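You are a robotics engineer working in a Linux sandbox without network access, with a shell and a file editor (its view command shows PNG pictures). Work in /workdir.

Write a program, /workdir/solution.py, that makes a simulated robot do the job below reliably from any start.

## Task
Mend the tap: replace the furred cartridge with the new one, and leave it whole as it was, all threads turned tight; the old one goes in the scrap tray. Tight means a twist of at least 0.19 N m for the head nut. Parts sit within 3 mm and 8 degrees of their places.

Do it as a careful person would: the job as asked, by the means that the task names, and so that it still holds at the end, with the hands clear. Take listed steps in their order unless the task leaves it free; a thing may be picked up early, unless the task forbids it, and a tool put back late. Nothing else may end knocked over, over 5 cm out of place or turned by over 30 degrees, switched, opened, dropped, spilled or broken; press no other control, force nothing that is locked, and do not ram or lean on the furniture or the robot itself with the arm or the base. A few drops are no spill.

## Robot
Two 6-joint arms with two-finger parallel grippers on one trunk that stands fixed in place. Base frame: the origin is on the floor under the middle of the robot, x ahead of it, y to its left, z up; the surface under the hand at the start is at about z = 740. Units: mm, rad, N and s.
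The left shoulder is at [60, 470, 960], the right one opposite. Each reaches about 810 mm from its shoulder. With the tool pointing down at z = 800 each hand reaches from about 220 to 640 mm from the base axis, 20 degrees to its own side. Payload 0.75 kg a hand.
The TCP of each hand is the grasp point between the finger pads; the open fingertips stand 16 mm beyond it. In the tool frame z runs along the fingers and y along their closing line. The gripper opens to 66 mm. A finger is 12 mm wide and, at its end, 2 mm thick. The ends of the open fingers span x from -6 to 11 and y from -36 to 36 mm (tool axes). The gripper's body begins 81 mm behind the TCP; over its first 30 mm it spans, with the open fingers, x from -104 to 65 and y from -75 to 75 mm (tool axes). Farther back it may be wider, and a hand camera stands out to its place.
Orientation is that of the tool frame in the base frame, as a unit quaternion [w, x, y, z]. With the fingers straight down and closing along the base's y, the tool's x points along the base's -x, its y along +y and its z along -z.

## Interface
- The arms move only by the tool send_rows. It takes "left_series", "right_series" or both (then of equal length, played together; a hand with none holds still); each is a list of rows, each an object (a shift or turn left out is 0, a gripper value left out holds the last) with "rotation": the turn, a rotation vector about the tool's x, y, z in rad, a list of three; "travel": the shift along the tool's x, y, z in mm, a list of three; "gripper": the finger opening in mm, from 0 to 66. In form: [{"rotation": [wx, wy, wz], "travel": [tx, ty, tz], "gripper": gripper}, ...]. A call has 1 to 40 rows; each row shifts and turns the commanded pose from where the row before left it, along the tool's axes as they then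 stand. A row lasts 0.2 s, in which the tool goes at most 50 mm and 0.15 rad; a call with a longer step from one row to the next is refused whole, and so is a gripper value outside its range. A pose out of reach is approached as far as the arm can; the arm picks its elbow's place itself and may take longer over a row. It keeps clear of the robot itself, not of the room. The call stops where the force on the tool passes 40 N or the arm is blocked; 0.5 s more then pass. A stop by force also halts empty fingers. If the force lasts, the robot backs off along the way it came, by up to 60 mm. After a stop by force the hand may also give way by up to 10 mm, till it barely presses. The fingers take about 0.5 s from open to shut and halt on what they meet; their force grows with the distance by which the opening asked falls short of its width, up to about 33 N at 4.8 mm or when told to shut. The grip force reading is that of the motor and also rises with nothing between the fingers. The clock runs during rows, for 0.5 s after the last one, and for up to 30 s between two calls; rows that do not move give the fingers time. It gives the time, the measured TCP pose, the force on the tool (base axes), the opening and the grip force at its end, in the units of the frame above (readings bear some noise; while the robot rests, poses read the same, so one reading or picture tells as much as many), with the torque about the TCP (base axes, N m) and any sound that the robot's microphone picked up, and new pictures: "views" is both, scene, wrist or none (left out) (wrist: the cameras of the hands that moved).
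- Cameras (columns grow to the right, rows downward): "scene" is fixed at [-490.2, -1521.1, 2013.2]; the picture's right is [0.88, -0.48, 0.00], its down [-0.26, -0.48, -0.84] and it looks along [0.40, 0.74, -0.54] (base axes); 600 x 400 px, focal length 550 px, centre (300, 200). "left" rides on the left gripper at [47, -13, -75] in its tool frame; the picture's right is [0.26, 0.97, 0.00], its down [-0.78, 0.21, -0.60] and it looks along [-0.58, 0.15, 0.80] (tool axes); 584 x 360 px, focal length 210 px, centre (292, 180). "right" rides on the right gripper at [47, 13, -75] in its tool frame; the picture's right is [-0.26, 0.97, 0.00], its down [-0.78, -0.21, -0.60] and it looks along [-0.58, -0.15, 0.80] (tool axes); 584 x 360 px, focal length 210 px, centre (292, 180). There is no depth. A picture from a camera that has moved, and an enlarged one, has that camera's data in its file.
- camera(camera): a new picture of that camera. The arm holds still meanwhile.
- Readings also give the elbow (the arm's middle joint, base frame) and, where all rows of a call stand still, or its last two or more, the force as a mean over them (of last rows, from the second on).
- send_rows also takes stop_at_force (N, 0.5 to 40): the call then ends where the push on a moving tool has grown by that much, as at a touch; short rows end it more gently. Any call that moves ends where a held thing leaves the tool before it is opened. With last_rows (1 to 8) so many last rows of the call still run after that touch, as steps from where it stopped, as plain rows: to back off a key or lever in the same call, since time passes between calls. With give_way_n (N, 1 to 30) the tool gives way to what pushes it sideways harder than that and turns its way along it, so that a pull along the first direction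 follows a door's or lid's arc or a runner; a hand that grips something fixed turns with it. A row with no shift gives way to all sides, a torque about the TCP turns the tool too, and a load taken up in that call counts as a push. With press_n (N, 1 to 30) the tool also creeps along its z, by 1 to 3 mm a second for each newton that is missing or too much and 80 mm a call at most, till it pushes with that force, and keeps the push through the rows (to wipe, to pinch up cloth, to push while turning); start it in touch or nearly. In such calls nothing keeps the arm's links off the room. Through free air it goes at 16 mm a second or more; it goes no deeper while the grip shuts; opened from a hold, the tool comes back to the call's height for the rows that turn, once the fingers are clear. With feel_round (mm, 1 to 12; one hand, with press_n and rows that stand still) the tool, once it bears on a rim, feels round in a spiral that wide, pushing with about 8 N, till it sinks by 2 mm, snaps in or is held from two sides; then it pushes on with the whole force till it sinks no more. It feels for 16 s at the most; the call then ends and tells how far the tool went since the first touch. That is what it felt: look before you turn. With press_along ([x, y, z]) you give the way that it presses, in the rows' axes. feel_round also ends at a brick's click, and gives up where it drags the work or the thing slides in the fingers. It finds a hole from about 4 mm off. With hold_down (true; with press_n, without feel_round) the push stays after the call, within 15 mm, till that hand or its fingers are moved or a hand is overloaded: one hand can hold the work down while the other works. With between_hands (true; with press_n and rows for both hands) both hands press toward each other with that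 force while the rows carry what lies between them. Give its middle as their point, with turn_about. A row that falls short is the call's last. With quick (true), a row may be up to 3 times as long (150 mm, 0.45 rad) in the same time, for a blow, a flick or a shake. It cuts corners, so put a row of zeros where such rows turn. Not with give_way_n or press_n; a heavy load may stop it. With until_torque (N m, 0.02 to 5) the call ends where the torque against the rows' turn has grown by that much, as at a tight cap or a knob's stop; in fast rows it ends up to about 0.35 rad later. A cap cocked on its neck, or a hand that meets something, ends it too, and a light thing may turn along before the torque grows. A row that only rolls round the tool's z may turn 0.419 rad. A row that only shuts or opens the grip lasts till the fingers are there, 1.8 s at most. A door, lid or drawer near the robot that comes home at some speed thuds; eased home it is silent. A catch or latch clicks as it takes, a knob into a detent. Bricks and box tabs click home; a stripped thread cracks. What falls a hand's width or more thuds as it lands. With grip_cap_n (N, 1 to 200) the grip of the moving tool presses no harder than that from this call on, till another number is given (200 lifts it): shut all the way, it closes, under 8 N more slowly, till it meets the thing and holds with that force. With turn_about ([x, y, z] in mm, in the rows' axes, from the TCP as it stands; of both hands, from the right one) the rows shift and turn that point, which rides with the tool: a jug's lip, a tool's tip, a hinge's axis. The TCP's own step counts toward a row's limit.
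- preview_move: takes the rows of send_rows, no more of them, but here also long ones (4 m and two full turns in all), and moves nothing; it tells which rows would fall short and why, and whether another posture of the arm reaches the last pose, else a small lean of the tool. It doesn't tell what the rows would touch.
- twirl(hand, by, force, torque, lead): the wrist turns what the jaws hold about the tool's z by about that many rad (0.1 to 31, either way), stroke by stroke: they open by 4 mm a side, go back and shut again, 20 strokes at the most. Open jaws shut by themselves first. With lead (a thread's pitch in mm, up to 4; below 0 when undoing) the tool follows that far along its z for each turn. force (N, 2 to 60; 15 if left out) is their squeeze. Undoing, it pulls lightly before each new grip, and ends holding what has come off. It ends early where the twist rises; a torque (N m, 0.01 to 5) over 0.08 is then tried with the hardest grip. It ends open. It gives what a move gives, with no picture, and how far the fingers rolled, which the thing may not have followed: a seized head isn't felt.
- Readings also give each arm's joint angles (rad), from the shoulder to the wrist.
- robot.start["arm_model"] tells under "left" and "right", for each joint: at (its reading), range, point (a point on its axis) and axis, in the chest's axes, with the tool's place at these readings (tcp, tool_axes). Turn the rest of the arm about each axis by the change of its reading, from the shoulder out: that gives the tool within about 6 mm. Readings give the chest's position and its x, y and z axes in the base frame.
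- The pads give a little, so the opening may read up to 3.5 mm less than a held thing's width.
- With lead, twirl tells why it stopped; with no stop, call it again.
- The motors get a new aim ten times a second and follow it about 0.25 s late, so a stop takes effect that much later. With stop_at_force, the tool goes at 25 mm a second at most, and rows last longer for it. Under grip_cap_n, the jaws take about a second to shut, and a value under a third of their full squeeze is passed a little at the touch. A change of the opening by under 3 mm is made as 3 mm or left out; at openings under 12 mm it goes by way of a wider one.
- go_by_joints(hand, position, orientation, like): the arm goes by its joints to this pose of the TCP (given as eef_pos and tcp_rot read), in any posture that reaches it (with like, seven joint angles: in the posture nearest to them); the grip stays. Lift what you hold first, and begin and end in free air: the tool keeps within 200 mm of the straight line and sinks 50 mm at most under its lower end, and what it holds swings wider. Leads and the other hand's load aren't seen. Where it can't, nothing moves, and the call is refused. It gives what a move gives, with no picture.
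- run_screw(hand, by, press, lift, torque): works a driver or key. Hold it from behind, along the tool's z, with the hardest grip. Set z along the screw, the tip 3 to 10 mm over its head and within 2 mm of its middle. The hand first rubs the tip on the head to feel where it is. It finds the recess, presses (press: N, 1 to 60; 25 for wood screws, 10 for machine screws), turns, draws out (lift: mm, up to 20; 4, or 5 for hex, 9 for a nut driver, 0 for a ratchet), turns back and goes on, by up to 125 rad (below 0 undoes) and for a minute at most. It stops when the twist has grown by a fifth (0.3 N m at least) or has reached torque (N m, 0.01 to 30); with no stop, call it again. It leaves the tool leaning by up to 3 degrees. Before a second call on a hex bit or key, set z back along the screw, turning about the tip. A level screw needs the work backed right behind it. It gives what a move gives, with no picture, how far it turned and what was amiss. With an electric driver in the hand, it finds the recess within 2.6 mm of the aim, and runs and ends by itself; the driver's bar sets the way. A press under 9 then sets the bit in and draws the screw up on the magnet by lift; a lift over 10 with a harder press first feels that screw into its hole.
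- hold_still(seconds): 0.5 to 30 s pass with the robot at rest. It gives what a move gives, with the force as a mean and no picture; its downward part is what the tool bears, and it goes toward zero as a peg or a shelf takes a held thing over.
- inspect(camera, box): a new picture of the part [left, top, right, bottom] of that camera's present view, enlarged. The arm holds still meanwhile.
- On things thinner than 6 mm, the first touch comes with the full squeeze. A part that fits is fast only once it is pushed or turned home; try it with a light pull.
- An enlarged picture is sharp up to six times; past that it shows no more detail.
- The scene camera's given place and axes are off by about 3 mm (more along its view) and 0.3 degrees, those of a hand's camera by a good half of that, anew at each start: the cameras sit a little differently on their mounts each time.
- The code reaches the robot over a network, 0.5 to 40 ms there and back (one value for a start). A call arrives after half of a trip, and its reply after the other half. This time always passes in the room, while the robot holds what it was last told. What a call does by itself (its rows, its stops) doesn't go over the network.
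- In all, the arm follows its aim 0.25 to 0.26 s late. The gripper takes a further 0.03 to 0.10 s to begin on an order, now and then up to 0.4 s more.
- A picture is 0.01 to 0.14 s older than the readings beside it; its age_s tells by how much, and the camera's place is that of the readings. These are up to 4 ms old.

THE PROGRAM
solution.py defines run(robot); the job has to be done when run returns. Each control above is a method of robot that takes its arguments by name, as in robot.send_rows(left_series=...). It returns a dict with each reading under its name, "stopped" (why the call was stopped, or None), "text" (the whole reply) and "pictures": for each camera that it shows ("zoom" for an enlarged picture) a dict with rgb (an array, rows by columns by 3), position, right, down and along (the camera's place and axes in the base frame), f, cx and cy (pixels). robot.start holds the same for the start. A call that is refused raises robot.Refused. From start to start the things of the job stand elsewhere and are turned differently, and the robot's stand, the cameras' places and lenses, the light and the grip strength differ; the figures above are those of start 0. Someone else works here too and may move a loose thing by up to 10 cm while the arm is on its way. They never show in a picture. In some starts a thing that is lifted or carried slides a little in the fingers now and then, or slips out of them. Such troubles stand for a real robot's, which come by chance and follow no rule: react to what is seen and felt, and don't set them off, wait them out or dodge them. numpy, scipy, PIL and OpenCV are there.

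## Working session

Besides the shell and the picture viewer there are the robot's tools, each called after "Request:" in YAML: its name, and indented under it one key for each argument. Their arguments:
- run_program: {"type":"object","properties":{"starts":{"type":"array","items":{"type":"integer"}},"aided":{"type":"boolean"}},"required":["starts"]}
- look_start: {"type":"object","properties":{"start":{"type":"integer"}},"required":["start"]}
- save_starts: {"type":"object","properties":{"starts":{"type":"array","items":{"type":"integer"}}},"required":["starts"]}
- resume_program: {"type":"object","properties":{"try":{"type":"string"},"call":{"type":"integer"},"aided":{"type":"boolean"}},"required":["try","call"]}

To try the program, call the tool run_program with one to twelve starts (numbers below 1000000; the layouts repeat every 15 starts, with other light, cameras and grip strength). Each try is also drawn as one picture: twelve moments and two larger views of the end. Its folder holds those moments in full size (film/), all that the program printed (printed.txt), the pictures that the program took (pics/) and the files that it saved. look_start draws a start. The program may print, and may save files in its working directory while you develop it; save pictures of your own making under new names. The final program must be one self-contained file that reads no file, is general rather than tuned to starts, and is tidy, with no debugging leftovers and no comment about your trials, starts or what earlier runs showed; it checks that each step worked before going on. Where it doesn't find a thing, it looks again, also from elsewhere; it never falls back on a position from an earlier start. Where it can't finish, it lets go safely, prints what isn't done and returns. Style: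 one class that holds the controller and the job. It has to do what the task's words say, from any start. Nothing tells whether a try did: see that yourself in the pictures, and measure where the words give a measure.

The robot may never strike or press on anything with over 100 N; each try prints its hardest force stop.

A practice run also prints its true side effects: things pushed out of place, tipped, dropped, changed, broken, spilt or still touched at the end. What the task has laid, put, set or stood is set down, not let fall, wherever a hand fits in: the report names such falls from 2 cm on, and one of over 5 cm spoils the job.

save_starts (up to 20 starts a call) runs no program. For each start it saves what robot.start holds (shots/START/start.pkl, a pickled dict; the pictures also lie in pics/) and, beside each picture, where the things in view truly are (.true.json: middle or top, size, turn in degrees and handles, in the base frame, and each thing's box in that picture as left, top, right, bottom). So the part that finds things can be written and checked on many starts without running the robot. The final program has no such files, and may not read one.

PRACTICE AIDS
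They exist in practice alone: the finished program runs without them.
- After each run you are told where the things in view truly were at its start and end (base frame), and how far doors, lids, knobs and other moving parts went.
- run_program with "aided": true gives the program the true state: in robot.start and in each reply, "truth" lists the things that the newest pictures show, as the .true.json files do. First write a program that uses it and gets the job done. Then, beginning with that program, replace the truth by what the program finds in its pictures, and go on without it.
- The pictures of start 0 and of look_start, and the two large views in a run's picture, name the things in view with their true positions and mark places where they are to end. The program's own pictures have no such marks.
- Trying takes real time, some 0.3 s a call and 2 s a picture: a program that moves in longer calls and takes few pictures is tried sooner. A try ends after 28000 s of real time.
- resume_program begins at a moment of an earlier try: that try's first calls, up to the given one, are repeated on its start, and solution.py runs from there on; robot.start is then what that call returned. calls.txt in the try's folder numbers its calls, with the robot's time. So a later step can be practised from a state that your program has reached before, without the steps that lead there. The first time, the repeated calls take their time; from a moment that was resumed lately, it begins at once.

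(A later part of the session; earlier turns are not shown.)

View /tmp/a.png

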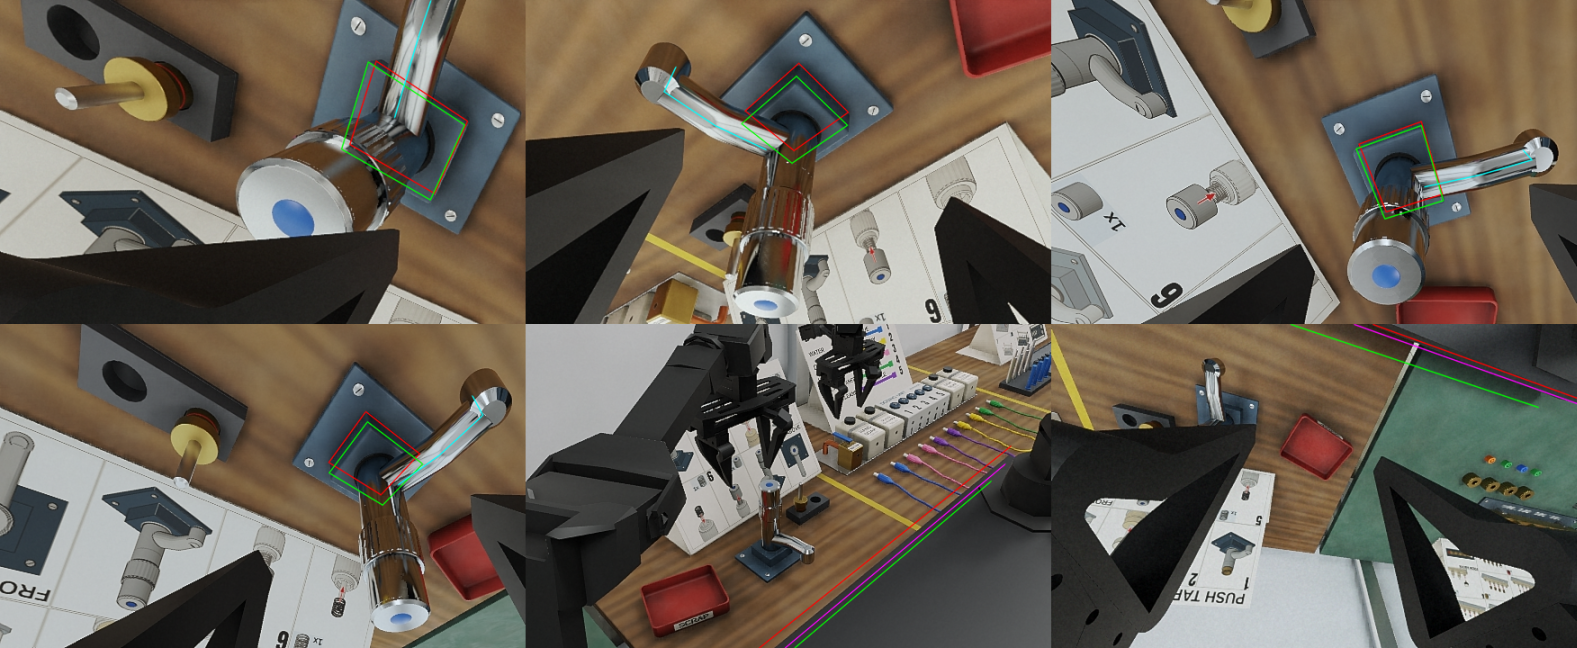

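```bash
cd /workdir && ls && wc -l geo.py vis.py arms.py plan.py look.py job.py dbg.py solution.py build.sh && cat build.sh && cat geo.py
```

```text
__pycache__
arms.py
build.sh
core.py
dbg.py
geo.py
job.py
lag.py
look.py
mont.py
old
pics
plan.py
runs
ser.py
shots
sol_v1.py
solution.py
start0
tap.py
vis.py
vt.py
  147 geo.py
  240 vis.py
  191 arms.py
   67 plan.py
  126 look.py
  220 job.py
   83 dbg.py
   18 solution.py
    2 build.sh
 1094 total
#!/bin/sh
cd /workdir && cat geo.py vis.py arms.py plan.py look.py job.py > tap.py && python3 -c "import tap"
from types import SimpleNamespace

import cv2
import numpy as np
from scipy.spatial.transform import Rotation

# Places are given in the tap's frame: its origin is on the table under the tap's axis, its axes are the base's.
UP = np.array([0., 0., 1.])
TABLE_Z = 740.
CARRY_Z = 218.
AXIS = np.zeros(2)
HOLDER = np.array([50., -135.])
LEAD = 2.5 / (2 * np.pi)

JOINTS = [0, 1, 3, 4, 5, 6]
FRICTION = np.array([6., 13., 11., 4., 4., 5.5]) * 1e-3
PAD = np.array([3., 0., 6.])

# The parts as stacks of drums: bottom, top, radius, and the kinds of edge that the side and the ends show.
CAP = [(0, 35.4, 19.5, "any", "metal"), (35.4, 37.4, 17.5, None, "any"), (37.4, 37.4, 6.9, None, "dot")]
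NUT = [(.5, 35.5, 21.5, "any", "metal"), (35.5, 43.3, 14.8, "any", "any")]
SPRING = [(0, 22, 8.7, None, "any")]
RING = [(0, 9.5, 15.4, "cream", "cream"), (9.5, 9.5, 6.3, None, "any")]
STEM = [(46.5, 89.5, 4.3, "any", "any"), (89.5, 91, 2.8, None, "any")]
OLD = [(0, 36, 12, "green", None), (36, 46.5, 15.5, "green", "green")] + STEM
NEW = [(0, 36, 12, "any", None), (36, 46, 15.5, "any", "brass")] + STEM


class Trouble(Exception):
    """A step has not worked."""


class Dropped(Trouble):
    """The held part has left the fingers."""


# ---------------------------------------------------------------- geometry

def rotm(v):
    angle = np.linalg.norm(v)
    if angle < 1e-12:
        return np.eye(3)
    x, y, z = np.asarray(v) / angle
    k = np.array([[0, -z, y], [z, 0, -x], [-y, x, 0]])
    return np.eye(3) + np.sin(angle) * k + (1 - np.cos(angle)) * k @ k


def rotv(rot):
    return Rotation.from_matrix(rot).as_rotvec()


def frame(position, rot):
    pose = np.eye(4)
    u, _, vt = np.linalg.svd(rot)
    pose[:3, :3], pose[:3, 3] = u @ vt, position
    return pose


def inverse(pose):
    out = np.eye(4)
    out[:3, :3] = pose[:3, :3].T
    out[:3, 3] = -out[:3, :3] @ pose[:3, 3]
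    return out


def apply(pose, points):
    return np.asarray(points, float) @ pose[:3, :3].T + pose[:3, 3]


def nudged(pose, step):
    """The pose shifted by step[:3] and turned about its own origin by step[3:]."""
    out = pose.copy()
    out[:3, 3] += step[:3]
    if len(step) > 3:
        out[:3, :3] = rotm(step[3:]) @ pose[:3, :3]
    return out


def between(start, end):
    return np.r_[end[:3, 3] - start[:3, 3], rotv(end[:3, :3] @ start[:3, :3].T)]


def tool_frame(position, heading, lean=0., local=(0., 0., 0.)):
    """The tool with its point local at position: fingers down, leaning along heading, closing line level."""
    rot = rotm(UP * heading) @ rotm([0, -lean, 0]) @ np.diag([-1., 1., -1.])
    return frame(np.asarray(position, float) - rot @ local, rot)


def attitude(pose):
    """Heading and lean of a tool pose."""
    return np.arctan2(-pose[0, 1], pose[1, 1]), np.arctan2(-pose[2, 0], -pose[2, 2])


def hand_points(opening):
    """Points on the outside of the fingers and the gripper's body, in tool axes."""
    points = [(x, y, z) for x in (-104, -60, -20, 20, 65) for y in (-75, -25, 25, 75) for z in (-81, -111)]
    for s in np.linspace(0, 1, 7):
        for x in (-6 - 18 * s, 11 + 18 * s):
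            for y in (opening / 2, opening / 2 + 3 + 39 * s):
                points += [(x, y, 18 - 99 * s), (x, -y, 18 - 99 * s)]
    return np.array(points, float)


def forward(arm, q):
    """Tool pose in the base frame and its Jacobian."""
    rot, shift = np.eye(3), np.zeros(3)
    axes, points = np.zeros((6, 3)), np.zeros((6, 3))
    for i in range(6):
        axes[i], points[i] = rot @ arm.axes[i], rot @ arm.points[i] + shift
        rot = rot @ rotm(arm.axes[i] * (q[i] - arm.at[i]))
        shift = points[i] - rot @ arm.points[i]
    pose = np.eye(4)
    pose[:3, :3], pose[:3, 3] = rot, shift
    pose = pose @ arm.tool
    return pose, np.vstack([np.cross(axes, pose[:3, 3] - points).T, axes.T])


def true_tool(arm, q, x=None):
    """Tool pose in the tap's frame for the joint readings q, under the calibration x."""
    x = arm.x if x is None else x
    q = q + x[0:6] + x[6:12]
    a, b, c = np.cumsum(q[[1, 2, 4]])
    q[[1, 2, 4]] += x[12:15] * [.5 * np.sin(a) + .5 * np.sin(b + .2), np.sin(b + .2), np.sin(c + .2)]
    pose, jacobian = forward(arm, q)
    rot = rotm(x[18:21])
    pose[:3, :3], pose[:3, 3] = rot @ pose[:3, :3], rot @ (pose[:3, 3] - arm.points[1]) + x[15:18]
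    return pose, np.vstack([rot @ jacobian[:3], rot @ jacobian[3:]])


def true_camera(arm, q, x=None):
    x = arm.x if x is None else x
    return true_tool(arm, q, x)[0] @ nudged(arm.mount, x[21:27])


def solve(arm, goal, q):
    """Joint readings at which the tool truly has the goal pose, and what is left of the error."""
    weight = np.array([1, 1, 1, 200, 200, 200.])
    for _ in range(60):
        pose, jacobian = true_tool(arm, q)
        error, jacobian = between(pose, goal) * weight, jacobian * weight[:, None]
        if np.linalg.norm(error) < .02:
            break
        step = np.linalg.solve(jacobian.T @ jacobian + 4 * np.eye(6), jacobian.T @ error)
        q = np.clip(q + step / max(1, np.abs(step).max() / .3), *arm.limits)
    return q, np.linalg.norm(error)
```

```bash
cd /workdir && cat vis.py arms.py
```

```text
# ------------------------------------------------------------------ vision

def camera_frame(picture):
    return frame(picture["position"], np.array([picture["right"], picture["down"], picture["along"]]).T)


def project(picture, camera, points):
    local = (np.asarray(points, float) - camera[:3, 3]) @ camera[:3, :3]
    return local[..., :2] / np.maximum(local[..., 2:], 1.) * picture["f"] + [picture["cx"] - .5, picture["cy"] - .5]


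def sample(picture, pixels):
    """Colours at the pixels (an array of rows by columns by 2), and which of them lie in the picture."""
    if "smooth" not in picture:
        picture["smooth"] = cv2.GaussianBlur(picture["rgb"].astype(np.float32), (0, 0), .8)
    image = picture["smooth"]
    u, v = np.moveaxis(np.clip(pixels, -9, 9999).astype(np.float32), -1, 0)
    inside = (u > 0) & (v > 0) & (u < image.shape[1] - 1) & (v < image.shape[0] - 1)
    return cv2.remap(image, u, v, cv2.INTER_LINEAR, borderMode=cv2.BORDER_REPLICATE), inside


def ramp(x, low, high):
    return np.clip((x - low) / (high - low), 0, 1)


def warmth(c):
    return np.log((c[..., 0] + 6) / (c[..., 2] + 6))


def redness(c):
    return np.log((c[..., 0] + 6) / (c[..., 1] + 6))


def light(c):
    return (c[..., 0] + c[..., 1] + c[..., 2]) / 3 + 2


def wood(c):
    return ramp(warmth(c), .2, .45)


def blue(c):
    return ramp(warmth(c), -.1, -.3)


def red(c):
    return ramp(redness(c), .6, .8)


def grey(c):
    return ramp(np.abs(warmth(c)), .4, .22)


def contrast(inner, outer):
    return ramp(np.linalg.norm(np.log((inner + 10) / (outer + 10)), axis=-1), .12, .9)


EDGES = {
    "any": lambda i, o: .4 * contrast(i, o),
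    "plate": lambda i, o: blue(i) * wood(o) * ramp(warmth(o) - warmth(i), .3, 1.6),
    "grey": lambda i, o: grey(i) * wood(o) * ramp(warmth(o) - warmth(i), .2, .7),
    "metal": lambda i, o: grey(i) * (.4 * contrast(i, o) + .6 * wood(o) * ramp(warmth(o) - warmth(i), .2, .6)),
    "screw": lambda i, o: blue(o) * ramp(light(i) / light(o), 1.1, 2.5) * ramp(warmth(i), -.45, -.25),
    "hole": lambda i, o: grey(o) * ramp(light(o) / light(i), 1.1, 3.),
    "dot": lambda i, o: 2 * ramp(warmth(i), -.3, -.6) * ramp(warmth(o) - warmth(i), .2, .8),
    "brass": lambda i, o: ramp(warmth(i), .25, .45) * ramp(redness(i), .35, .25) * ramp(light(i) / light(o), 1.1, 2.),
    "cream": lambda i, o: grey(i) * ramp(light(i), 60, 100) * contrast(i, o) * ramp(light(i) / light(o), .9, 1.1),
    "green": lambda i, o: ramp(redness(i), -.08, -.25) * ramp(redness(o) - redness(i), .1, .45),
}


def unit(v):
    return v / (np.linalg.norm(v, axis=-1, keepdims=True) + 1e-12)


def across(points, tangents, outs, eye):
    """An outline: its points, and the outward directions across it as seen from eye."""
    normals = unit(np.cross(tangents, eye - points))
    return points, normals * np.sign((normals * outs).sum(-1, keepdims=True))


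def circle(centre, radius, eye):
    angle = np.arange(.5, 8 + int(1.5 * radius)) * 2 * np.pi / (8 + int(1.5 * radius))
    outs = np.c_[np.cos(angle), np.sin(angle), 0 * angle]
    return across(np.asarray(centre, float) + radius * outs, np.cross(UP, outs), outs, eye)


def block(centre, half, height, eye, bevel=0.):
    """Outline of a block that lies on the table."""
    lines = []
    for axis, sign in ((0, 1), (0, -1), (1, 1), (1, -1)):
        out = np.eye(3)[axis] * sign
        along = np.cross(UP, out)
        edge = np.r_[centre, 0.] + out * (half[axis] - bevel)
        edge[2] = bevel if (eye - edge) @ out > bevel else height - bevel
        steps = np.arange(4 - half[1 - axis], half[1 - axis] - 3, 5.)
        points, normals = across(edge + steps[:, None] * along, along, out, eye)
        lines.append((points + bevel * normals, normals))
    return map(np.vstack, zip(*lines))


def stand(foot, axis):
    """A frame with its origin at foot and its z along axis."""
    x = unit(np.cross(np.eye(3)[np.abs(axis).argmin()], axis))
    return frame(foot, np.array([x, np.cross(axis, x), axis]).T)


def lathe(drums, pose, eye):
    """Outlines of a stack of drums (bottom, top, radius, edge kinds of its side and of its ends) along pose's z."""
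    eye, found = apply(inverse(pose), eye), []
    for bottom, top, radius, side, end in drums:
        near, far = (top, bottom) if eye[2] > top else (bottom, top)
        if end:
            found.append((end if abs(eye[2] - far) > top - bottom else side or end, *circle(UP * near, radius, eye)))
        if side and np.hypot(*eye[:2]) > radius:
            found.append((side, *circle(UP * far, radius, eye)))
            heights = np.arange(bottom + 1.5, top, 4.)[:, None] * UP
            for turn in np.arccos(radius / np.hypot(*eye[:2])) * np.array([1, -1]):
                out = rotm(UP * turn) @ unit(eye * [1, 1, 0])
                found.append((side, *across(heights + radius * out, UP, out, eye)))
    out = []
    for kind, points, normals in found:
        rays = (points + .3 * normals)[:, None] + unit(eye - points)[:, None] * np.arange(1., 100.)[:, None]
        height, radial = rays[..., 2], np.hypot(rays[..., 0], rays[..., 1])
        seen = ~np.any([((height > bottom) & (height < top) & (radial < radius - .2)).any(1) for bottom, top, radius, *_ in drums], 0)
        out.append((kind, apply(pose, points[seen]), normals[seen] @ pose[:3, :3].T))
    return out


def behind_fingers(points, eye, tool, gap):
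    rays = apply(inverse(tool), eye + unit(points - eye)[:, None] * np.arange(10., 130., 1.5)[:, None])
    x, y, back = np.abs(rays[..., 0] - 3), np.abs(rays[..., 1]) - gap / 2, 19 - rays[..., 2]
    before = np.arange(10., 130., 1.5) < np.linalg.norm(points - eye, axis=1)[:, None]
    return (before & (back > 0) & (x < 5 + .1 * back + .1 * y) & (y > .05 * back) & (y < 3 + .7 * back)).any(1)


def find_edges(picture, camera, kind, points, normals, reach):
    """Looks up to reach mm across an outline for its edge: points, image places, directions and errors."""
    scale = picture["f"] / np.linalg.norm(points - camera[:3, 3], axis=1).mean()
    span, w = int(reach * scale) + 1, 3 if scale > 1.5 else 2
    pixels = project(picture, camera, points)
    along = project(picture, camera, points + .1 * np.cross(normals, unit(points - camera[:3, 3]))) - pixels
    normal = unit(along[:, ::-1] * [1, -1])
    normal *= np.sign(((project(picture, camera, points + .1 * normals) - pixels) * normal).sum(1))[:, None]
    colours, inside = sample(picture, pixels[:, None] + normal[:, None] * np.arange(-span - w - 1, span + w + 2)[:, None])
    n, rows = 2 * span + 1, np.arange(len(points))
    inner = (colours[:, :n] + colours[:, 1:n + 1]) / 2
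    outer = (colours[:, -n - 1:-1] + colours[:, -n:]) / 2
    change = unit(inner - outer)
    slope = ((colours[:, w:w + n] - colours[:, w + 2:w + 2 + n]) * change).sum(-1)
    score = EDGES[kind](inner, outer) * inside[:, :n] * inside[:, -n:]
    best = (np.sqrt(score) * np.maximum(slope, 0)).argmax(1)
    near = colours[rows[:, None], best[:, None] + np.arange(2 * w + 3)]
    slope = np.maximum((-np.diff(near, axis=1) * change[rows, best][:, None]).sum(-1), 0)
    slope = np.maximum(slope - .3 * slope.max(1, keepdims=True), 0)
    offset = best - span + slope @ (np.arange(2 * w + 2) - w - .5) / (slope.sum(1) + 1e-9)
    ok = score[rows, best] > .1
    places = (pixels + normal * offset[:, None] - [picture["cx"] - .5, picture["cy"] - .5]) / picture["f"]
    error = np.hypot(.15 * scale, .25) / picture["f"] * (2 if kind == "any" else 1)
    return points[ok], places[ok], normal[ok], np.full(ok.sum(), error)


def motion(pivot, step):
    """The rigid motion that shifts by step[:3] and turns about the pivot by step[3:]."""
    rot = rotm(step[3:])
    return frame(pivot + step[:3] - rot @ pivot, rot)


def evidence(picture, camera, outlines, pivot, steps, width):
    """For each step of the thing, how much of its outlines then lies within width mm of fitting edges."""
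    turns, total = Rotation.from_rotvec(steps[:, 3:]).as_matrix().transpose(0, 2, 1), np.zeros(len(steps))
    for kind, points, normals in outlines:
        (inner, here), (outer, there) = (
            sample(picture, project(picture, camera, (points + way * normals - pivot) @ turns + (pivot + steps[:, :3])[:, None]))
            for way in (-width, width))
        total += (EDGES[kind](inner, outer) * here * there).sum(1)
    return total


def fit(picture, camera, outlines, pivot, spread):
    """Lays outlines(camera) on the picture's edges by a step about the pivot that has the prior covariance spread."""
    def seen_from(view):
        return [outline for outline in outlines(view) if len(outline[1])]

    belief, lines = np.linalg.inv(spread), seen_from(camera)
    draws = np.random.default_rng(0).multivariate_normal(np.zeros(6), spread, 8000) * 1.4
    steps = np.vstack([np.zeros(6), draws[:4000]])
    for k, (width, shrink) in enumerate(((4., .4), (2.5, .2), (1.8, .1), (1.2, .04), (.8, 0.))):
        score = evidence(picture, camera, lines, pivot, steps, width) - .2 * (steps @ belief * steps).sum(1)
        best = steps[np.argsort(-score)[:20]]
        steps = np.vstack([best, np.repeat(best, 40, 0) + shrink * draws[4000 + 800 * k:][:800]])
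    step, information, good = steps[0], np.zeros((6, 6)), 0
    for reach in (2.5, 1.5, 1., 1.):
        view = inverse(motion(pivot, step)) @ camera
        lines = seen_from(view)
        if not lines:
            break
        points, places, normals, errors = map(np.concatenate, zip(*(find_edges(picture, view, *line, reach) for line in lines)))
        loose = 2 * max(1., reach / 1.5)
        for _ in range(4):
            moved = apply(motion(pivot, step), points)
            local = (moved - camera[:3, 3]) @ camera[:3, :3]
            flat = local[:, :2] / local[:, 2:]
            miss = ((flat - places) * normals).sum(1) / errors
            pull = np.c_[normals, -(flat * normals).sum(1)] @ camera[:3, :3].T / (local[:, 2] * errors)[:, None]
            jacobian = np.c_[pull, np.cross(moved - pivot - step[:3], pull)]
            weight = (loose * (1 + (miss / loose) ** 2)) ** -2
            information = jacobian.T @ (jacobian * weight[:, None])
            step = step - np.linalg.solve(information + belief, jacobian.T @ (weight * miss) + belief @ step)
        good = int((np.abs(miss) < 2).sum())
    telling = [line for line in lines if line[0] != "any"]
    support = evidence(picture, camera, telling, pivot, step[None], .8)[0]
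    return SimpleNamespace(step=step, motion=motion(pivot, step), spread=np.linalg.inv(information + belief), good=good, support=support,
                           share=support / (sum(len(line[1]) for line in telling) + 5))


def top_view(picture, camera, low, high, height, cell):
    """The picture as seen from straight above on a level plane; rows run along x, columns along y."""
    x, y = np.meshgrid(np.arange(low[0], high[0], cell), np.arange(low[1], high[1], cell), indexing="ij")
    return sample(picture, project(picture, camera, np.dstack([x, y, np.full(x.shape, height)])))


def correlate(image, kernel):
    return cv2.filter2D(image.astype(np.float32), -1, kernel.astype(np.float32), borderType=cv2.BORDER_CONSTANT)


def slab_scores(picture, camera, colour, half, turn, height, low, high, cell=2.5):
    """For each place on the table, how well a coloured rectangle on bare wood fits there."""
    colours, inside = top_view(picture, camera, low, high, height, cell)
    x, y = np.mgrid[-110:110.1:cell, -110:110.1:cell]
    beyond = np.maximum(np.abs(x * np.cos(turn) + y * np.sin(turn)) - half[0], np.abs(y * np.cos(turn) - x * np.sin(turn)) - half[1])
    slab, margin = beyond < 0, (beyond >= 0) & (beyond < 20)
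    own, bare = colour(colours) * inside, wood(colours) * (1 - colour(colours)) * inside
    return (correlate(own, 1. * slab - margin) + correlate(bare, .3 * margin - .5 * slab)) / slab.sum()


def peak(score, low, cell=2.5):
    return low + cell * np.array(np.unravel_index(score.argmax(), score.shape))


class TapMender:
    def __init__(self, robot):
        self.robot = robot
        self.now = dict(robot.start)
        self.heard = ""
        self.left, self.right = self.make_arm("left"), self.make_arm("right")
        self.cap = self.make_part("cap", CAP, 36.8, 18., (0, 0, 145))
        self.spring = self.make_part("spring", SPRING, 17., 16., (0, 0, 145))
        self.nut = self.make_part("nut", NUT, 42.3, 20., (0, 0, 110), self.spring, 35.)
        self.ring = self.make_part("ring", RING, 29., 12., (0, 0, 132))
        self.old = self.make_part("old cartridge", OLD, 8., 72., (0, 0, 86), self.ring, 46.)
        self.new = self.make_part("new cartridge", NEW, 8., 72., (*HOLDER, 4), None, 46.)
        self.parts = [self.cap, self.nut, self.spring, self.ring, self.old, self.new]
        self.tray = None

    # ----------------------------------------------------------- the parts

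    @staticmethod
    def make_part(name, drums, gap, grip, foot, rider=None, seat=0.):
        """A part; its rider is the part that sits loosely on it, at the height seat."""
        return SimpleNamespace(name=name, drums=drums, gap=gap, grip=grip, rider=rider, seat=seat, pose=stand(foot, UP), placed=True)

    def put(self, part, pose, placed=True):
        part.pose, part.placed = pose, placed
        if part.rider:
            self.put(part.rider, nudged(pose, pose[:3, 2] * part.seat), placed)

    def drums(self, part):
        """The part's shape with its rider on it."""
        riding = part.rider.drums if part.rider else []
        return part.drums + [(bottom + part.seat, top + part.seat, *rest) for bottom, top, *rest in riding]

    def size(self, part):
        """Height and radius."""
        return np.max([drum[1:3] for drum in self.drums(part)], 0)

    @staticmethod
    def is_at(part, place):
        return part.placed and np.linalg.norm(part.pose[:2, 3] - place) < 5 and part.pose[2, 2] > .95

    # ------------------------------------------------------------ the arms

    def make_arm(self, name):
        start = self.robot.start
        model = start["arm_model"][name]
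        chest = frame(start["chest position"], np.array(start["chest axes"]).T)
        axes = np.array(model["axis"])[JOINTS] @ chest[:3, :3].T
        arm = SimpleNamespace(
            name=name, side=1 if name == "left" else -1, hold=None, lean=0., sag=np.zeros(6),
            at=np.array(model["at"])[JOINTS], axes=unit(axes), points=apply(chest, np.array(model["point"])[JOINTS]),
            tool=chest @ frame(model["tcp"], np.array(model["tool_axes"]).T),
            limits=np.array(model["range"])[JOINTS].T + [[.12], [-.12]])
        self.read(arm)
        arm.command, arm.q_seen = arm.q.copy(), arm.q.copy()
        arm.mount = inverse(forward(arm, arm.q)[0]) @ camera_frame(start["pictures"][name])
        arm.x = np.zeros(27)
        arm.x[15:18] = arm.points[1] - UP * TABLE_Z
        arm.slop = np.array([1.5, 1.5, 2, 3, 3, 3]) * 1e-3
        arm.cov = np.diag(np.r_[.02, .02, .025, .06, .04, .07, arm.slop, .01, .01, .01,
                                12, 12, 3, .002, .002, .03, 1.5, 1.5, 1.5, .003, .003, .003] ** 2)
        return arm

    def read(self, arm):
        """Joint angles that agree best with the joint and the pose readings."""
        w, x, y, z = self.now[arm.name + "_tcp_rot"]
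        pose = frame(self.now[arm.name + "_eef_pos"], Rotation.from_quat([x, y, z, w]).as_matrix())
        q = np.array(self.now[arm.name + "_joint angles"])[JOINTS]
        at, jacobian = forward(arm, q)
        weight = np.array([.12, .12, .12, 8e-4, 8e-4, 8e-4]) ** -2
        arm.q = q + np.linalg.solve(jacobian.T * weight @ jacobian + np.eye(6) / 6e-4 ** 2,
                                    jacobian.T * weight @ between(at, pose))
        arm.gap = self.now[arm.name + "_finger_gap"]
        arm.lift = self.now[arm.name + "_wrist_force"][2]
        arm.twist = self.now[arm.name + "_torque"][2]

    def call(self, control, **arguments):
        try:
            reply = getattr(self.robot, control)(**arguments)
        except self.robot.Refused as refusal:
            raise Trouble("a call was refused (%s)" % refusal)
        self.now.update(reply)
        self.heard += "".join(line for line in reply["text"].splitlines() if line.startswith("heard"))
        self.read(self.left)
        self.read(self.right)
        return reply

    def pose(self, arm):
        return true_tool(arm, arm.q)[0]

    def send(self, arm, commands, rest=0, gripper=None, **options):
        """Sends joint commands as rows; returns why the arm was stopped, if it was."""
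        rows, last, stopped = [], forward(arm, arm.command)[0], None
        for command in commands:
            way = between(last, forward(arm, command)[0])
            count = int(max(np.linalg.norm(way[:3]) / 40, np.linalg.norm(way[3:]) / .135)) + 1
            for arm.command in np.linspace(arm.command, command, count + 1)[1:]:
                pose = forward(arm, arm.command)[0]
                step, last = inverse(last) @ pose, pose
                rows.append({"travel": step[:3, 3].tolist(), "rotation": rotv(step[:3, :3]).tolist()})
        rows += [{} for _ in range(rest)]
        if gripper is not None:
            rows[0]["gripper"] = float(gripper)
        while rows and not stopped:
            stopped = self.call("send_rows", **{arm.name + "_series": rows[:40]}, **options)["stopped"]
            rows = rows[40:]
        if stopped:
            arm.command = arm.q.copy()
        if arm.hold and (arm.gap < arm.hold.gap / 2 or "left the tool" in (stopped or "")):
            part, local, arm.hold = arm.hold.part, arm.hold.local, None
            self.put(part, self.pose(arm) @ local, False)
            raise Dropped("the %s slipped out of the fingers" % part.name)
        return stopped

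    def follow(self, arm, path, learn=.5, start=None, **options):
        """Runs along joint waypoints, each joint's command leading by that joint's friction."""
        path, start = np.array(path), arm.q if start is None else start
        steps = np.diff(np.vstack([start, path]), axis=0)
        lead, leads = np.clip((arm.command - start - arm.sag) / FRICTION, -1, 1), []
        for k in range(len(path)):
            ahead = steps[k:k + 3].sum(0)
            lead = np.where(np.abs(ahead) > 8e-4, np.sign(ahead), lead * .5)
            leads.append(lead)
        stopped = self.send(arm, path + arm.sag + FRICTION * leads, **options)
        if stopped:
            raise Trouble("the %s arm was stopped (%s)" % (arm.name, stopped))
        moved = (np.abs(lead) == 1) & (np.abs(path[-1] - start) > 8e-4)
        arm.sag = np.clip(arm.sag + np.clip((path[-1] - arm.q) * moved * learn, -.008, .008), -.04, .04)

    def move(self, arm, goal, step=25., within=None, **options):
        """Goes along the straight line to the goal pose, slowly at both ends."""
        start = self.pose(arm)
        way = between(start, goal)
        count = int(max(np.linalg.norm(way[:3]) / step, np.linalg.norm(way[3:]) / .09) * 1.25) + 1
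        q, path = arm.q, []
        for t in np.arange(1, count + 1) / count:
            q, error = solve(arm, nudged(start, way * (t - np.sin(2 * np.pi * t) / (8 * np.pi))), q)
            if error > 1:
                raise Trouble("the %s arm cannot reach %s" % (arm.name, goal[:3, 3].round()))
            path.append(q)
        self.follow(arm, path, **options)
        if within:
            self.settle(arm, goal, within)

    def settle(self, arm, goal, within, upright=.5):
        """Takes out the error that friction has left, moving as few joints as will do."""
        weight = np.array([1, 1, upright, 40, 40, 10])
        for tries in range(25):
            pose, jacobian = true_tool(arm, arm.q)
            error, jacobian = between(pose, goal) * weight, jacobian * weight[:, None]
            if np.linalg.norm(error) < within * max(1, tries / 10):
                return
            chosen = []
            while len(chosen) < 6:
                fits = {j: np.linalg.lstsq(jacobian[:, chosen + [j]], error, rcond=None)[0] for j in range(6) if j not in chosen}
                left = {j: np.linalg.norm(error - jacobian[:, chosen + [j]] @ step) for j, step in fits.items()}
                chosen.append(min(left, key=left.get))
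                if left[chosen[-1]] < .6 * within:
                    break
            target = arm.q.copy()
            target[chosen] += fits[chosen[-1]] / max(1, np.abs(fits[chosen[-1]]).max() / .06)
            self.follow(arm, [target])
        raise Trouble("the %s hand does not get to its place" % arm.name)

    def lower(self, arm, goal, push=5., step=3.):
        """Goes straight down in short steps till something bears the hand up; returns its height over the goal."""
        height, free, sags = self.pose(arm)[2, 3] - goal[2, 3], [], [arm.sag.copy()]
        last = solve(arm, nudged(goal, UP * height), arm.q)[0]
        while height > -3 * step - 3:
            height -= step
            target = solve(arm, nudged(goal, UP * height), last)[0]
            self.follow(arm, [target], learn=.3, start=last)
            last = target
            sags.append(arm.sag.copy())
            if len(free) >= 2 and arm.lift > np.median(free[-5:]) + push:
                arm.sag = sags[max(len(sags) - 3, 0)]
                break
            free.append(arm.lift)
        return self.pose(arm)[2, 3] - goal[2, 3]

    def shift(self, arm, up=0., turn=0., **options):
        """Raises the command as it stands and turns it anticlockwise, so that a push that is there stays."""
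        way = solve(arm, nudged(self.pose(arm), UP * up), arm.q)[0] - arm.q
        way[5] += arm.side * turn
        return self.send(arm, [arm.command + way], **options)

    def relax(self, arm):
        self.send(arm, [arm.q + arm.sag])

    def grip(self, arm, opening):
        self.send(arm, [], rest=1, gripper=opening)
```

```bash
cd /workdir && cat plan.py look.py
```

```text
    # ------------------------------------------------------------ planning

    def bearing(self, arm, point):
        way = np.asarray(point)[:2] - arm.x[15:17]
        return np.arctan2(way[1], way[0])

    def stretch(self, arm, pose):
        """Distance from the shoulder to the wrist."""
        return np.linalg.norm(apply(pose, [0, 0, -200]) - arm.x[15:18])

    def lean_for(self, arm, place):
        """The least lean at which the arm reaches over the place with ease."""
        point = np.r_[place[:2], CARRY_Z]
        return next((lean for lean in np.arange(0, 1.2, .05)
                     if self.stretch(arm, tool_frame(point, self.bearing(arm, point), lean)) < 584), 1.2)

    def clearance(self, points, but=None):
        """How far the points keep from the tap, the holder, the leaflet and the parts that stand about."""
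        posts = [(0, 0, 24, 125), (-35, 0, 16, 98), (-65, 0, 16, 98), (-95, 0, 18, 98), (50, -135, 28, 22), (50, -185, 28, 22)]
        for part in self.parts:
            height, radius = self.size(part)
            if part.placed and (but is None or np.linalg.norm((part.pose - but.pose)[:2, 3]) > 5):
                posts.append((*part.pose[:2, 3], radius, part.pose[2, 3] + height))
        posts = np.array(posts, float)
        beside = np.linalg.norm(points[:, None, :2] - posts[:, :2], axis=2) - posts[:, 2]
        leaflet = (95 + .55 * points[:, 2] - points[:, 0]) * .85
        return min(np.maximum(beside, points[:, 2:] - posts[:, 3]).min(), leaflet.min())

    def heading_for(self, arm, point, lean, local, opening, part=None):
        """The heading at which the hand has room at the point, and the wrist is neither straight nor wound up."""
        bearing, best = self.bearing(arm, point), []
        hand = hand_points(opening)
        for turn in np.arange(-6, 7) * .25:
            pose = tool_frame(point, bearing + turn, lean, local)
            high = nudged(pose, UP * max(CARRY_Z - pose[2, 3], 0))
            cost = abs(turn + .1 * arm.side) + .5 * max(15 - self.clearance(apply(pose, hand), part), 0)
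            for each in (pose, high):
                q, error = solve(arm, each, np.r_[arm.q[0], .5, 1., 0., 1.2, 0.])
                cost += 20 * max(.5 - q[4], 0) + 100 * (error > 1) + max(self.stretch(arm, each) - 590, 0)
            best.append((cost, bearing + turn))
        return min(best)[1]

    def travel(self, arm, goal, step=25., within=None):
        """Goes to the goal pose by way of a height that clears everything."""
        start = self.pose(arm)
        if np.linalg.norm((goal - start)[:2, 3]) > 15:
            for pose in (start, goal):
                if pose[2, 3] < CARRY_Z - 8:
                    self.move(arm, self.raised(arm, pose), 20.)
        self.move(arm, goal, step, within)

    def raised(self, arm, pose):
        """The pose lifted to the carrying height; an empty hand leans as far as its reach asks."""
        point, (heading, lean) = np.r_[pose[:2, 3], CARRY_Z], attitude(pose)
        if arm.hold is None and self.stretch(arm, tool_frame(point, heading, lean)) > 592:
            heading, lean = self.bearing(arm, point), self.lean_for(arm, point)
        return tool_frame(point, heading, lean)

    def park(self, arm):
        rest = np.r_[arm.x[15:17] + [200, -150 * arm.side], 300]
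        if np.linalg.norm(self.pose(arm)[:3, 3] - rest) > 30:
            self.travel(arm, tool_frame(rest, -.5 * arm.side))

    def make_way(self, arm):
        """Takes the other arm out of this one's way."""
        self.park(self.left if arm is self.right else self.right)

    # ------------------------------------------------------------- looking

    def enlarge(self, arm, points, margin=6):
        """An enlarged picture of that part of the arm's view which holds the points."""
        whole = self.robot.start["pictures"][arm.name]
        size = np.array(whole["rgb"].shape[1::-1])
        pixels = np.clip(project(whole, true_camera(arm, arm.q), points), 0, size)
        low, high = pixels.min(0) - margin, pixels.max(0) + margin
        box = np.clip(((high - low) / size).max(), 1 / 6, 1) * size
        corner = np.clip((low + high - box) / 2, 0, size - box)
        box = [int(round(v)) for v in (*corner, *(corner + box))]
        return self.call("inspect", camera=arm.name, box=box)["pictures"]["zoom"]

    def whole_view(self, arm):
        return self.call("camera", camera=arm.name)["pictures"][arm.name]

    def match(self, arm, picture, outlines, pivot, spread):
        """Fits the outlines, less what the fingers hide of them, to a picture of the arm's camera."""
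        camera = true_camera(arm, arm.q)
        tool = inverse(camera) @ self.pose(arm)

        def in_sight(view):
            eye = view[:3, 3]
            return [(kind, points[seen], normals[seen]) for kind, points, normals in outlines(eye)
                    for seen in [~behind_fingers(points, eye, view @ tool, arm.gap)]]

        return fit(picture, camera, in_sight, pivot, spread)

    def landmarks(self, eye):
        screws = [circle((38 * a, 48 * b, 9.3), 4.25, eye) for a in (1, -1) for b in (1, -1)]
        found = [("plate", *block((0, 0), (49.8, 59.8), 8.1, eye, 1.4)),
                 ("screw", *map(np.vstack, zip(*screws))),
                 ("grey", *block((50, -159.9), (21.9, 49.9), 21.8, eye)),
                 ("hole", *circle((50, -185, 21.8), 12.75, eye))]
        if self.is_at(self.new, HOLDER) and not self.new.rider:
            found.append(("brass", *circle((*HOLDER, 50), 15.45, eye)))
        for part in [part for part in self.parts if self.is_at(part, AXIS)][:1]:
            found += [line for line in lathe(part.drums, stand(UP * part.pose[2, 3], UP), eye) if line[0] != "any"]
        return found

    def camera_jacobian(self, arm, x):
        camera = true_camera(arm, arm.q, x)
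        return camera, np.array([between(camera, true_camera(arm, arm.q, x + 1e-5 * e)) for e in np.eye(27)]).T / 1e-5

    def sight(self, arm, margin=6):
        """Improves the arm's calibration by the outlines of the tap and the holder; returns whether it saw them."""
        picture = self.enlarge(arm, np.vstack([line[1] for line in self.landmarks(true_camera(arm, arm.q)[:3, 3])]), margin)
        keep = np.ones(27)
        keep[6:12] = np.exp(-np.abs(arm.q - arm.q_seen).sum() / 1.5)
        arm.x, arm.cov, arm.q_seen = arm.x * keep, arm.cov * np.outer(keep, keep), arm.q.copy()
        arm.cov[6:12, 6:12] += np.diag((1 - keep[6:12] ** 2) * arm.slop ** 2)
        noise = np.diag(np.array([.1, .1, .1, 5e-4, 5e-4, 5e-4]) ** 2)
        prior, jacobian = self.camera_jacobian(arm, arm.x)
        found = self.match(arm, picture, self.landmarks, prior[:3, 3], jacobian @ arm.cov @ jacobian.T + noise)
        if found.good < 50:
            return False
        camera, x = inverse(found.motion) @ prior, arm.x
        for _ in range(3):
            at, jacobian = self.camera_jacobian(arm, x)
            spread = jacobian @ arm.cov @ jacobian.T + noise
            gain = arm.cov @ jacobian.T @ np.linalg.inv(spread)
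            x = arm.x + gain @ (between(at, camera) + jacobian @ (x - arm.x))
        arm.x, arm.cov = x, arm.cov - gain @ (spread - found.spread) @ gain.T
        return True

    def find_tap(self):
        low, high, total = np.array([150., -400.]), np.array([750., 400.]), 0
        for picture in self.robot.start["pictures"].values():
            score = slab_scores(picture, nudged(camera_frame(picture), -UP * TABLE_Z), blue, (50, 60), 0., 8., low, high)
            total = total + cv2.GaussianBlur(cv2.dilate(np.maximum(score, 0), np.ones((5, 5))), (0, 0), 4)
        for arm in (self.left, self.right):
            arm.x[15:17] = arm.points[1, :2] - peak(total, low)

    def calibrate(self, arm):
        """Looks at the tap from several sides, to learn where the hand truly is."""
        self.make_way(arm)
        bearing, far = self.bearing(arm, AXIS), np.linalg.norm(arm.x[15:17])
        back, way, seen = max(50, far - 530), arm.x[15:17] / far, 0
        for more, z, turn, lean in ((0, 240, 0, 0), (0, 260, .5, 0), (0, 250, 1.3, 0), (0, 250, -.6, 0), (60, 230, 0, .35), (0, 240, 0, 0)):
            self.move(arm, tool_frame(np.r_[way * (back + more), z], bearing + turn * arm.side, lean), rest=1)
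            seen += self.sight(arm, 6 if seen else 30)
        if seen < 3:
            raise Trouble("the %s camera has not found the tap" % arm.name)
        arm.lean = self.lean_for(arm, AXIS)
        self.move(arm, tool_frame(np.r_[way * 25, CARRY_Z], self.bearing(arm, AXIS), arm.lean), rest=1)
        self.sight(arm)

    def locate_tray(self, arm):
        """Looks for the red tray on the left of the tap; returns whether it is in view."""
        picture, camera = self.whole_view(arm), true_camera(arm, arm.q)
        low, high = np.array([-250., 0.]), np.array([200., 420.])
        score = np.max([slab_scores(picture, camera, red, (72, 57), turn, 18., low, high) for turn in np.arange(12) * np.pi / 12], 0)
        if self.tray is not None:
            score -= 5e-4 * np.hypot(*(np.indices(score.shape).T * 2.5 + low - self.tray).T)
        if score.max() > .12:
            self.tray = peak(score, low)
        return score.max() > .12

    def examine(self, arm, part, pose, pivot, spread):
        """Fits the part, from the pose, to a close picture; returns the pose found, or None if it isn't seen there."""
        height, radius = self.size(part) + 2 * np.sqrt(np.diag(spread)[:3].max())
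        box = [(x, y, z) for x in (-radius, radius) for y in (-radius, radius) for z in (0, height)]
        picture = self.enlarge(arm, apply(pose, box))
        found = self.match(arm, picture, lambda eye: lathe(self.drums(part), pose, eye), pivot, spread)
        return found.motion @ pose if found.share > .25 else None

    def locate(self, arm, part):
        """Looks whether and where exactly a standing part is."""
        if self.is_at(part, AXIS) or self.is_at(part, HOLDER):
            self.sight(arm)
        pose = self.examine(arm, part, part.pose, part.pose[:3, 3], np.diag([6, 6, .6, .015, .015, .01]) ** 2)
        self.put(part, part.pose if pose is None else pose, pose is not None)
        return part.placed

    def check_hold(self, arm):
        """Looks how the held part sits in the fingers."""
        hold, tool = arm.hold, self.pose(arm)
        axes = np.kron(np.eye(2), tool[:3, :3])
        for scale in (1., 2.5):
            spread = axes @ np.diag([3 * scale, .8, 3 * scale, .015, .08 * scale, .01]) ** 2 @ axes.T
            pose = self.examine(arm, hold.part, tool @ hold.local, apply(tool, PAD), spread)
            if pose is not None:
                hold.local = inverse(tool) @ pose
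                return
        raise Trouble("the %s is not seen in the fingers" % hold.part.name)
```

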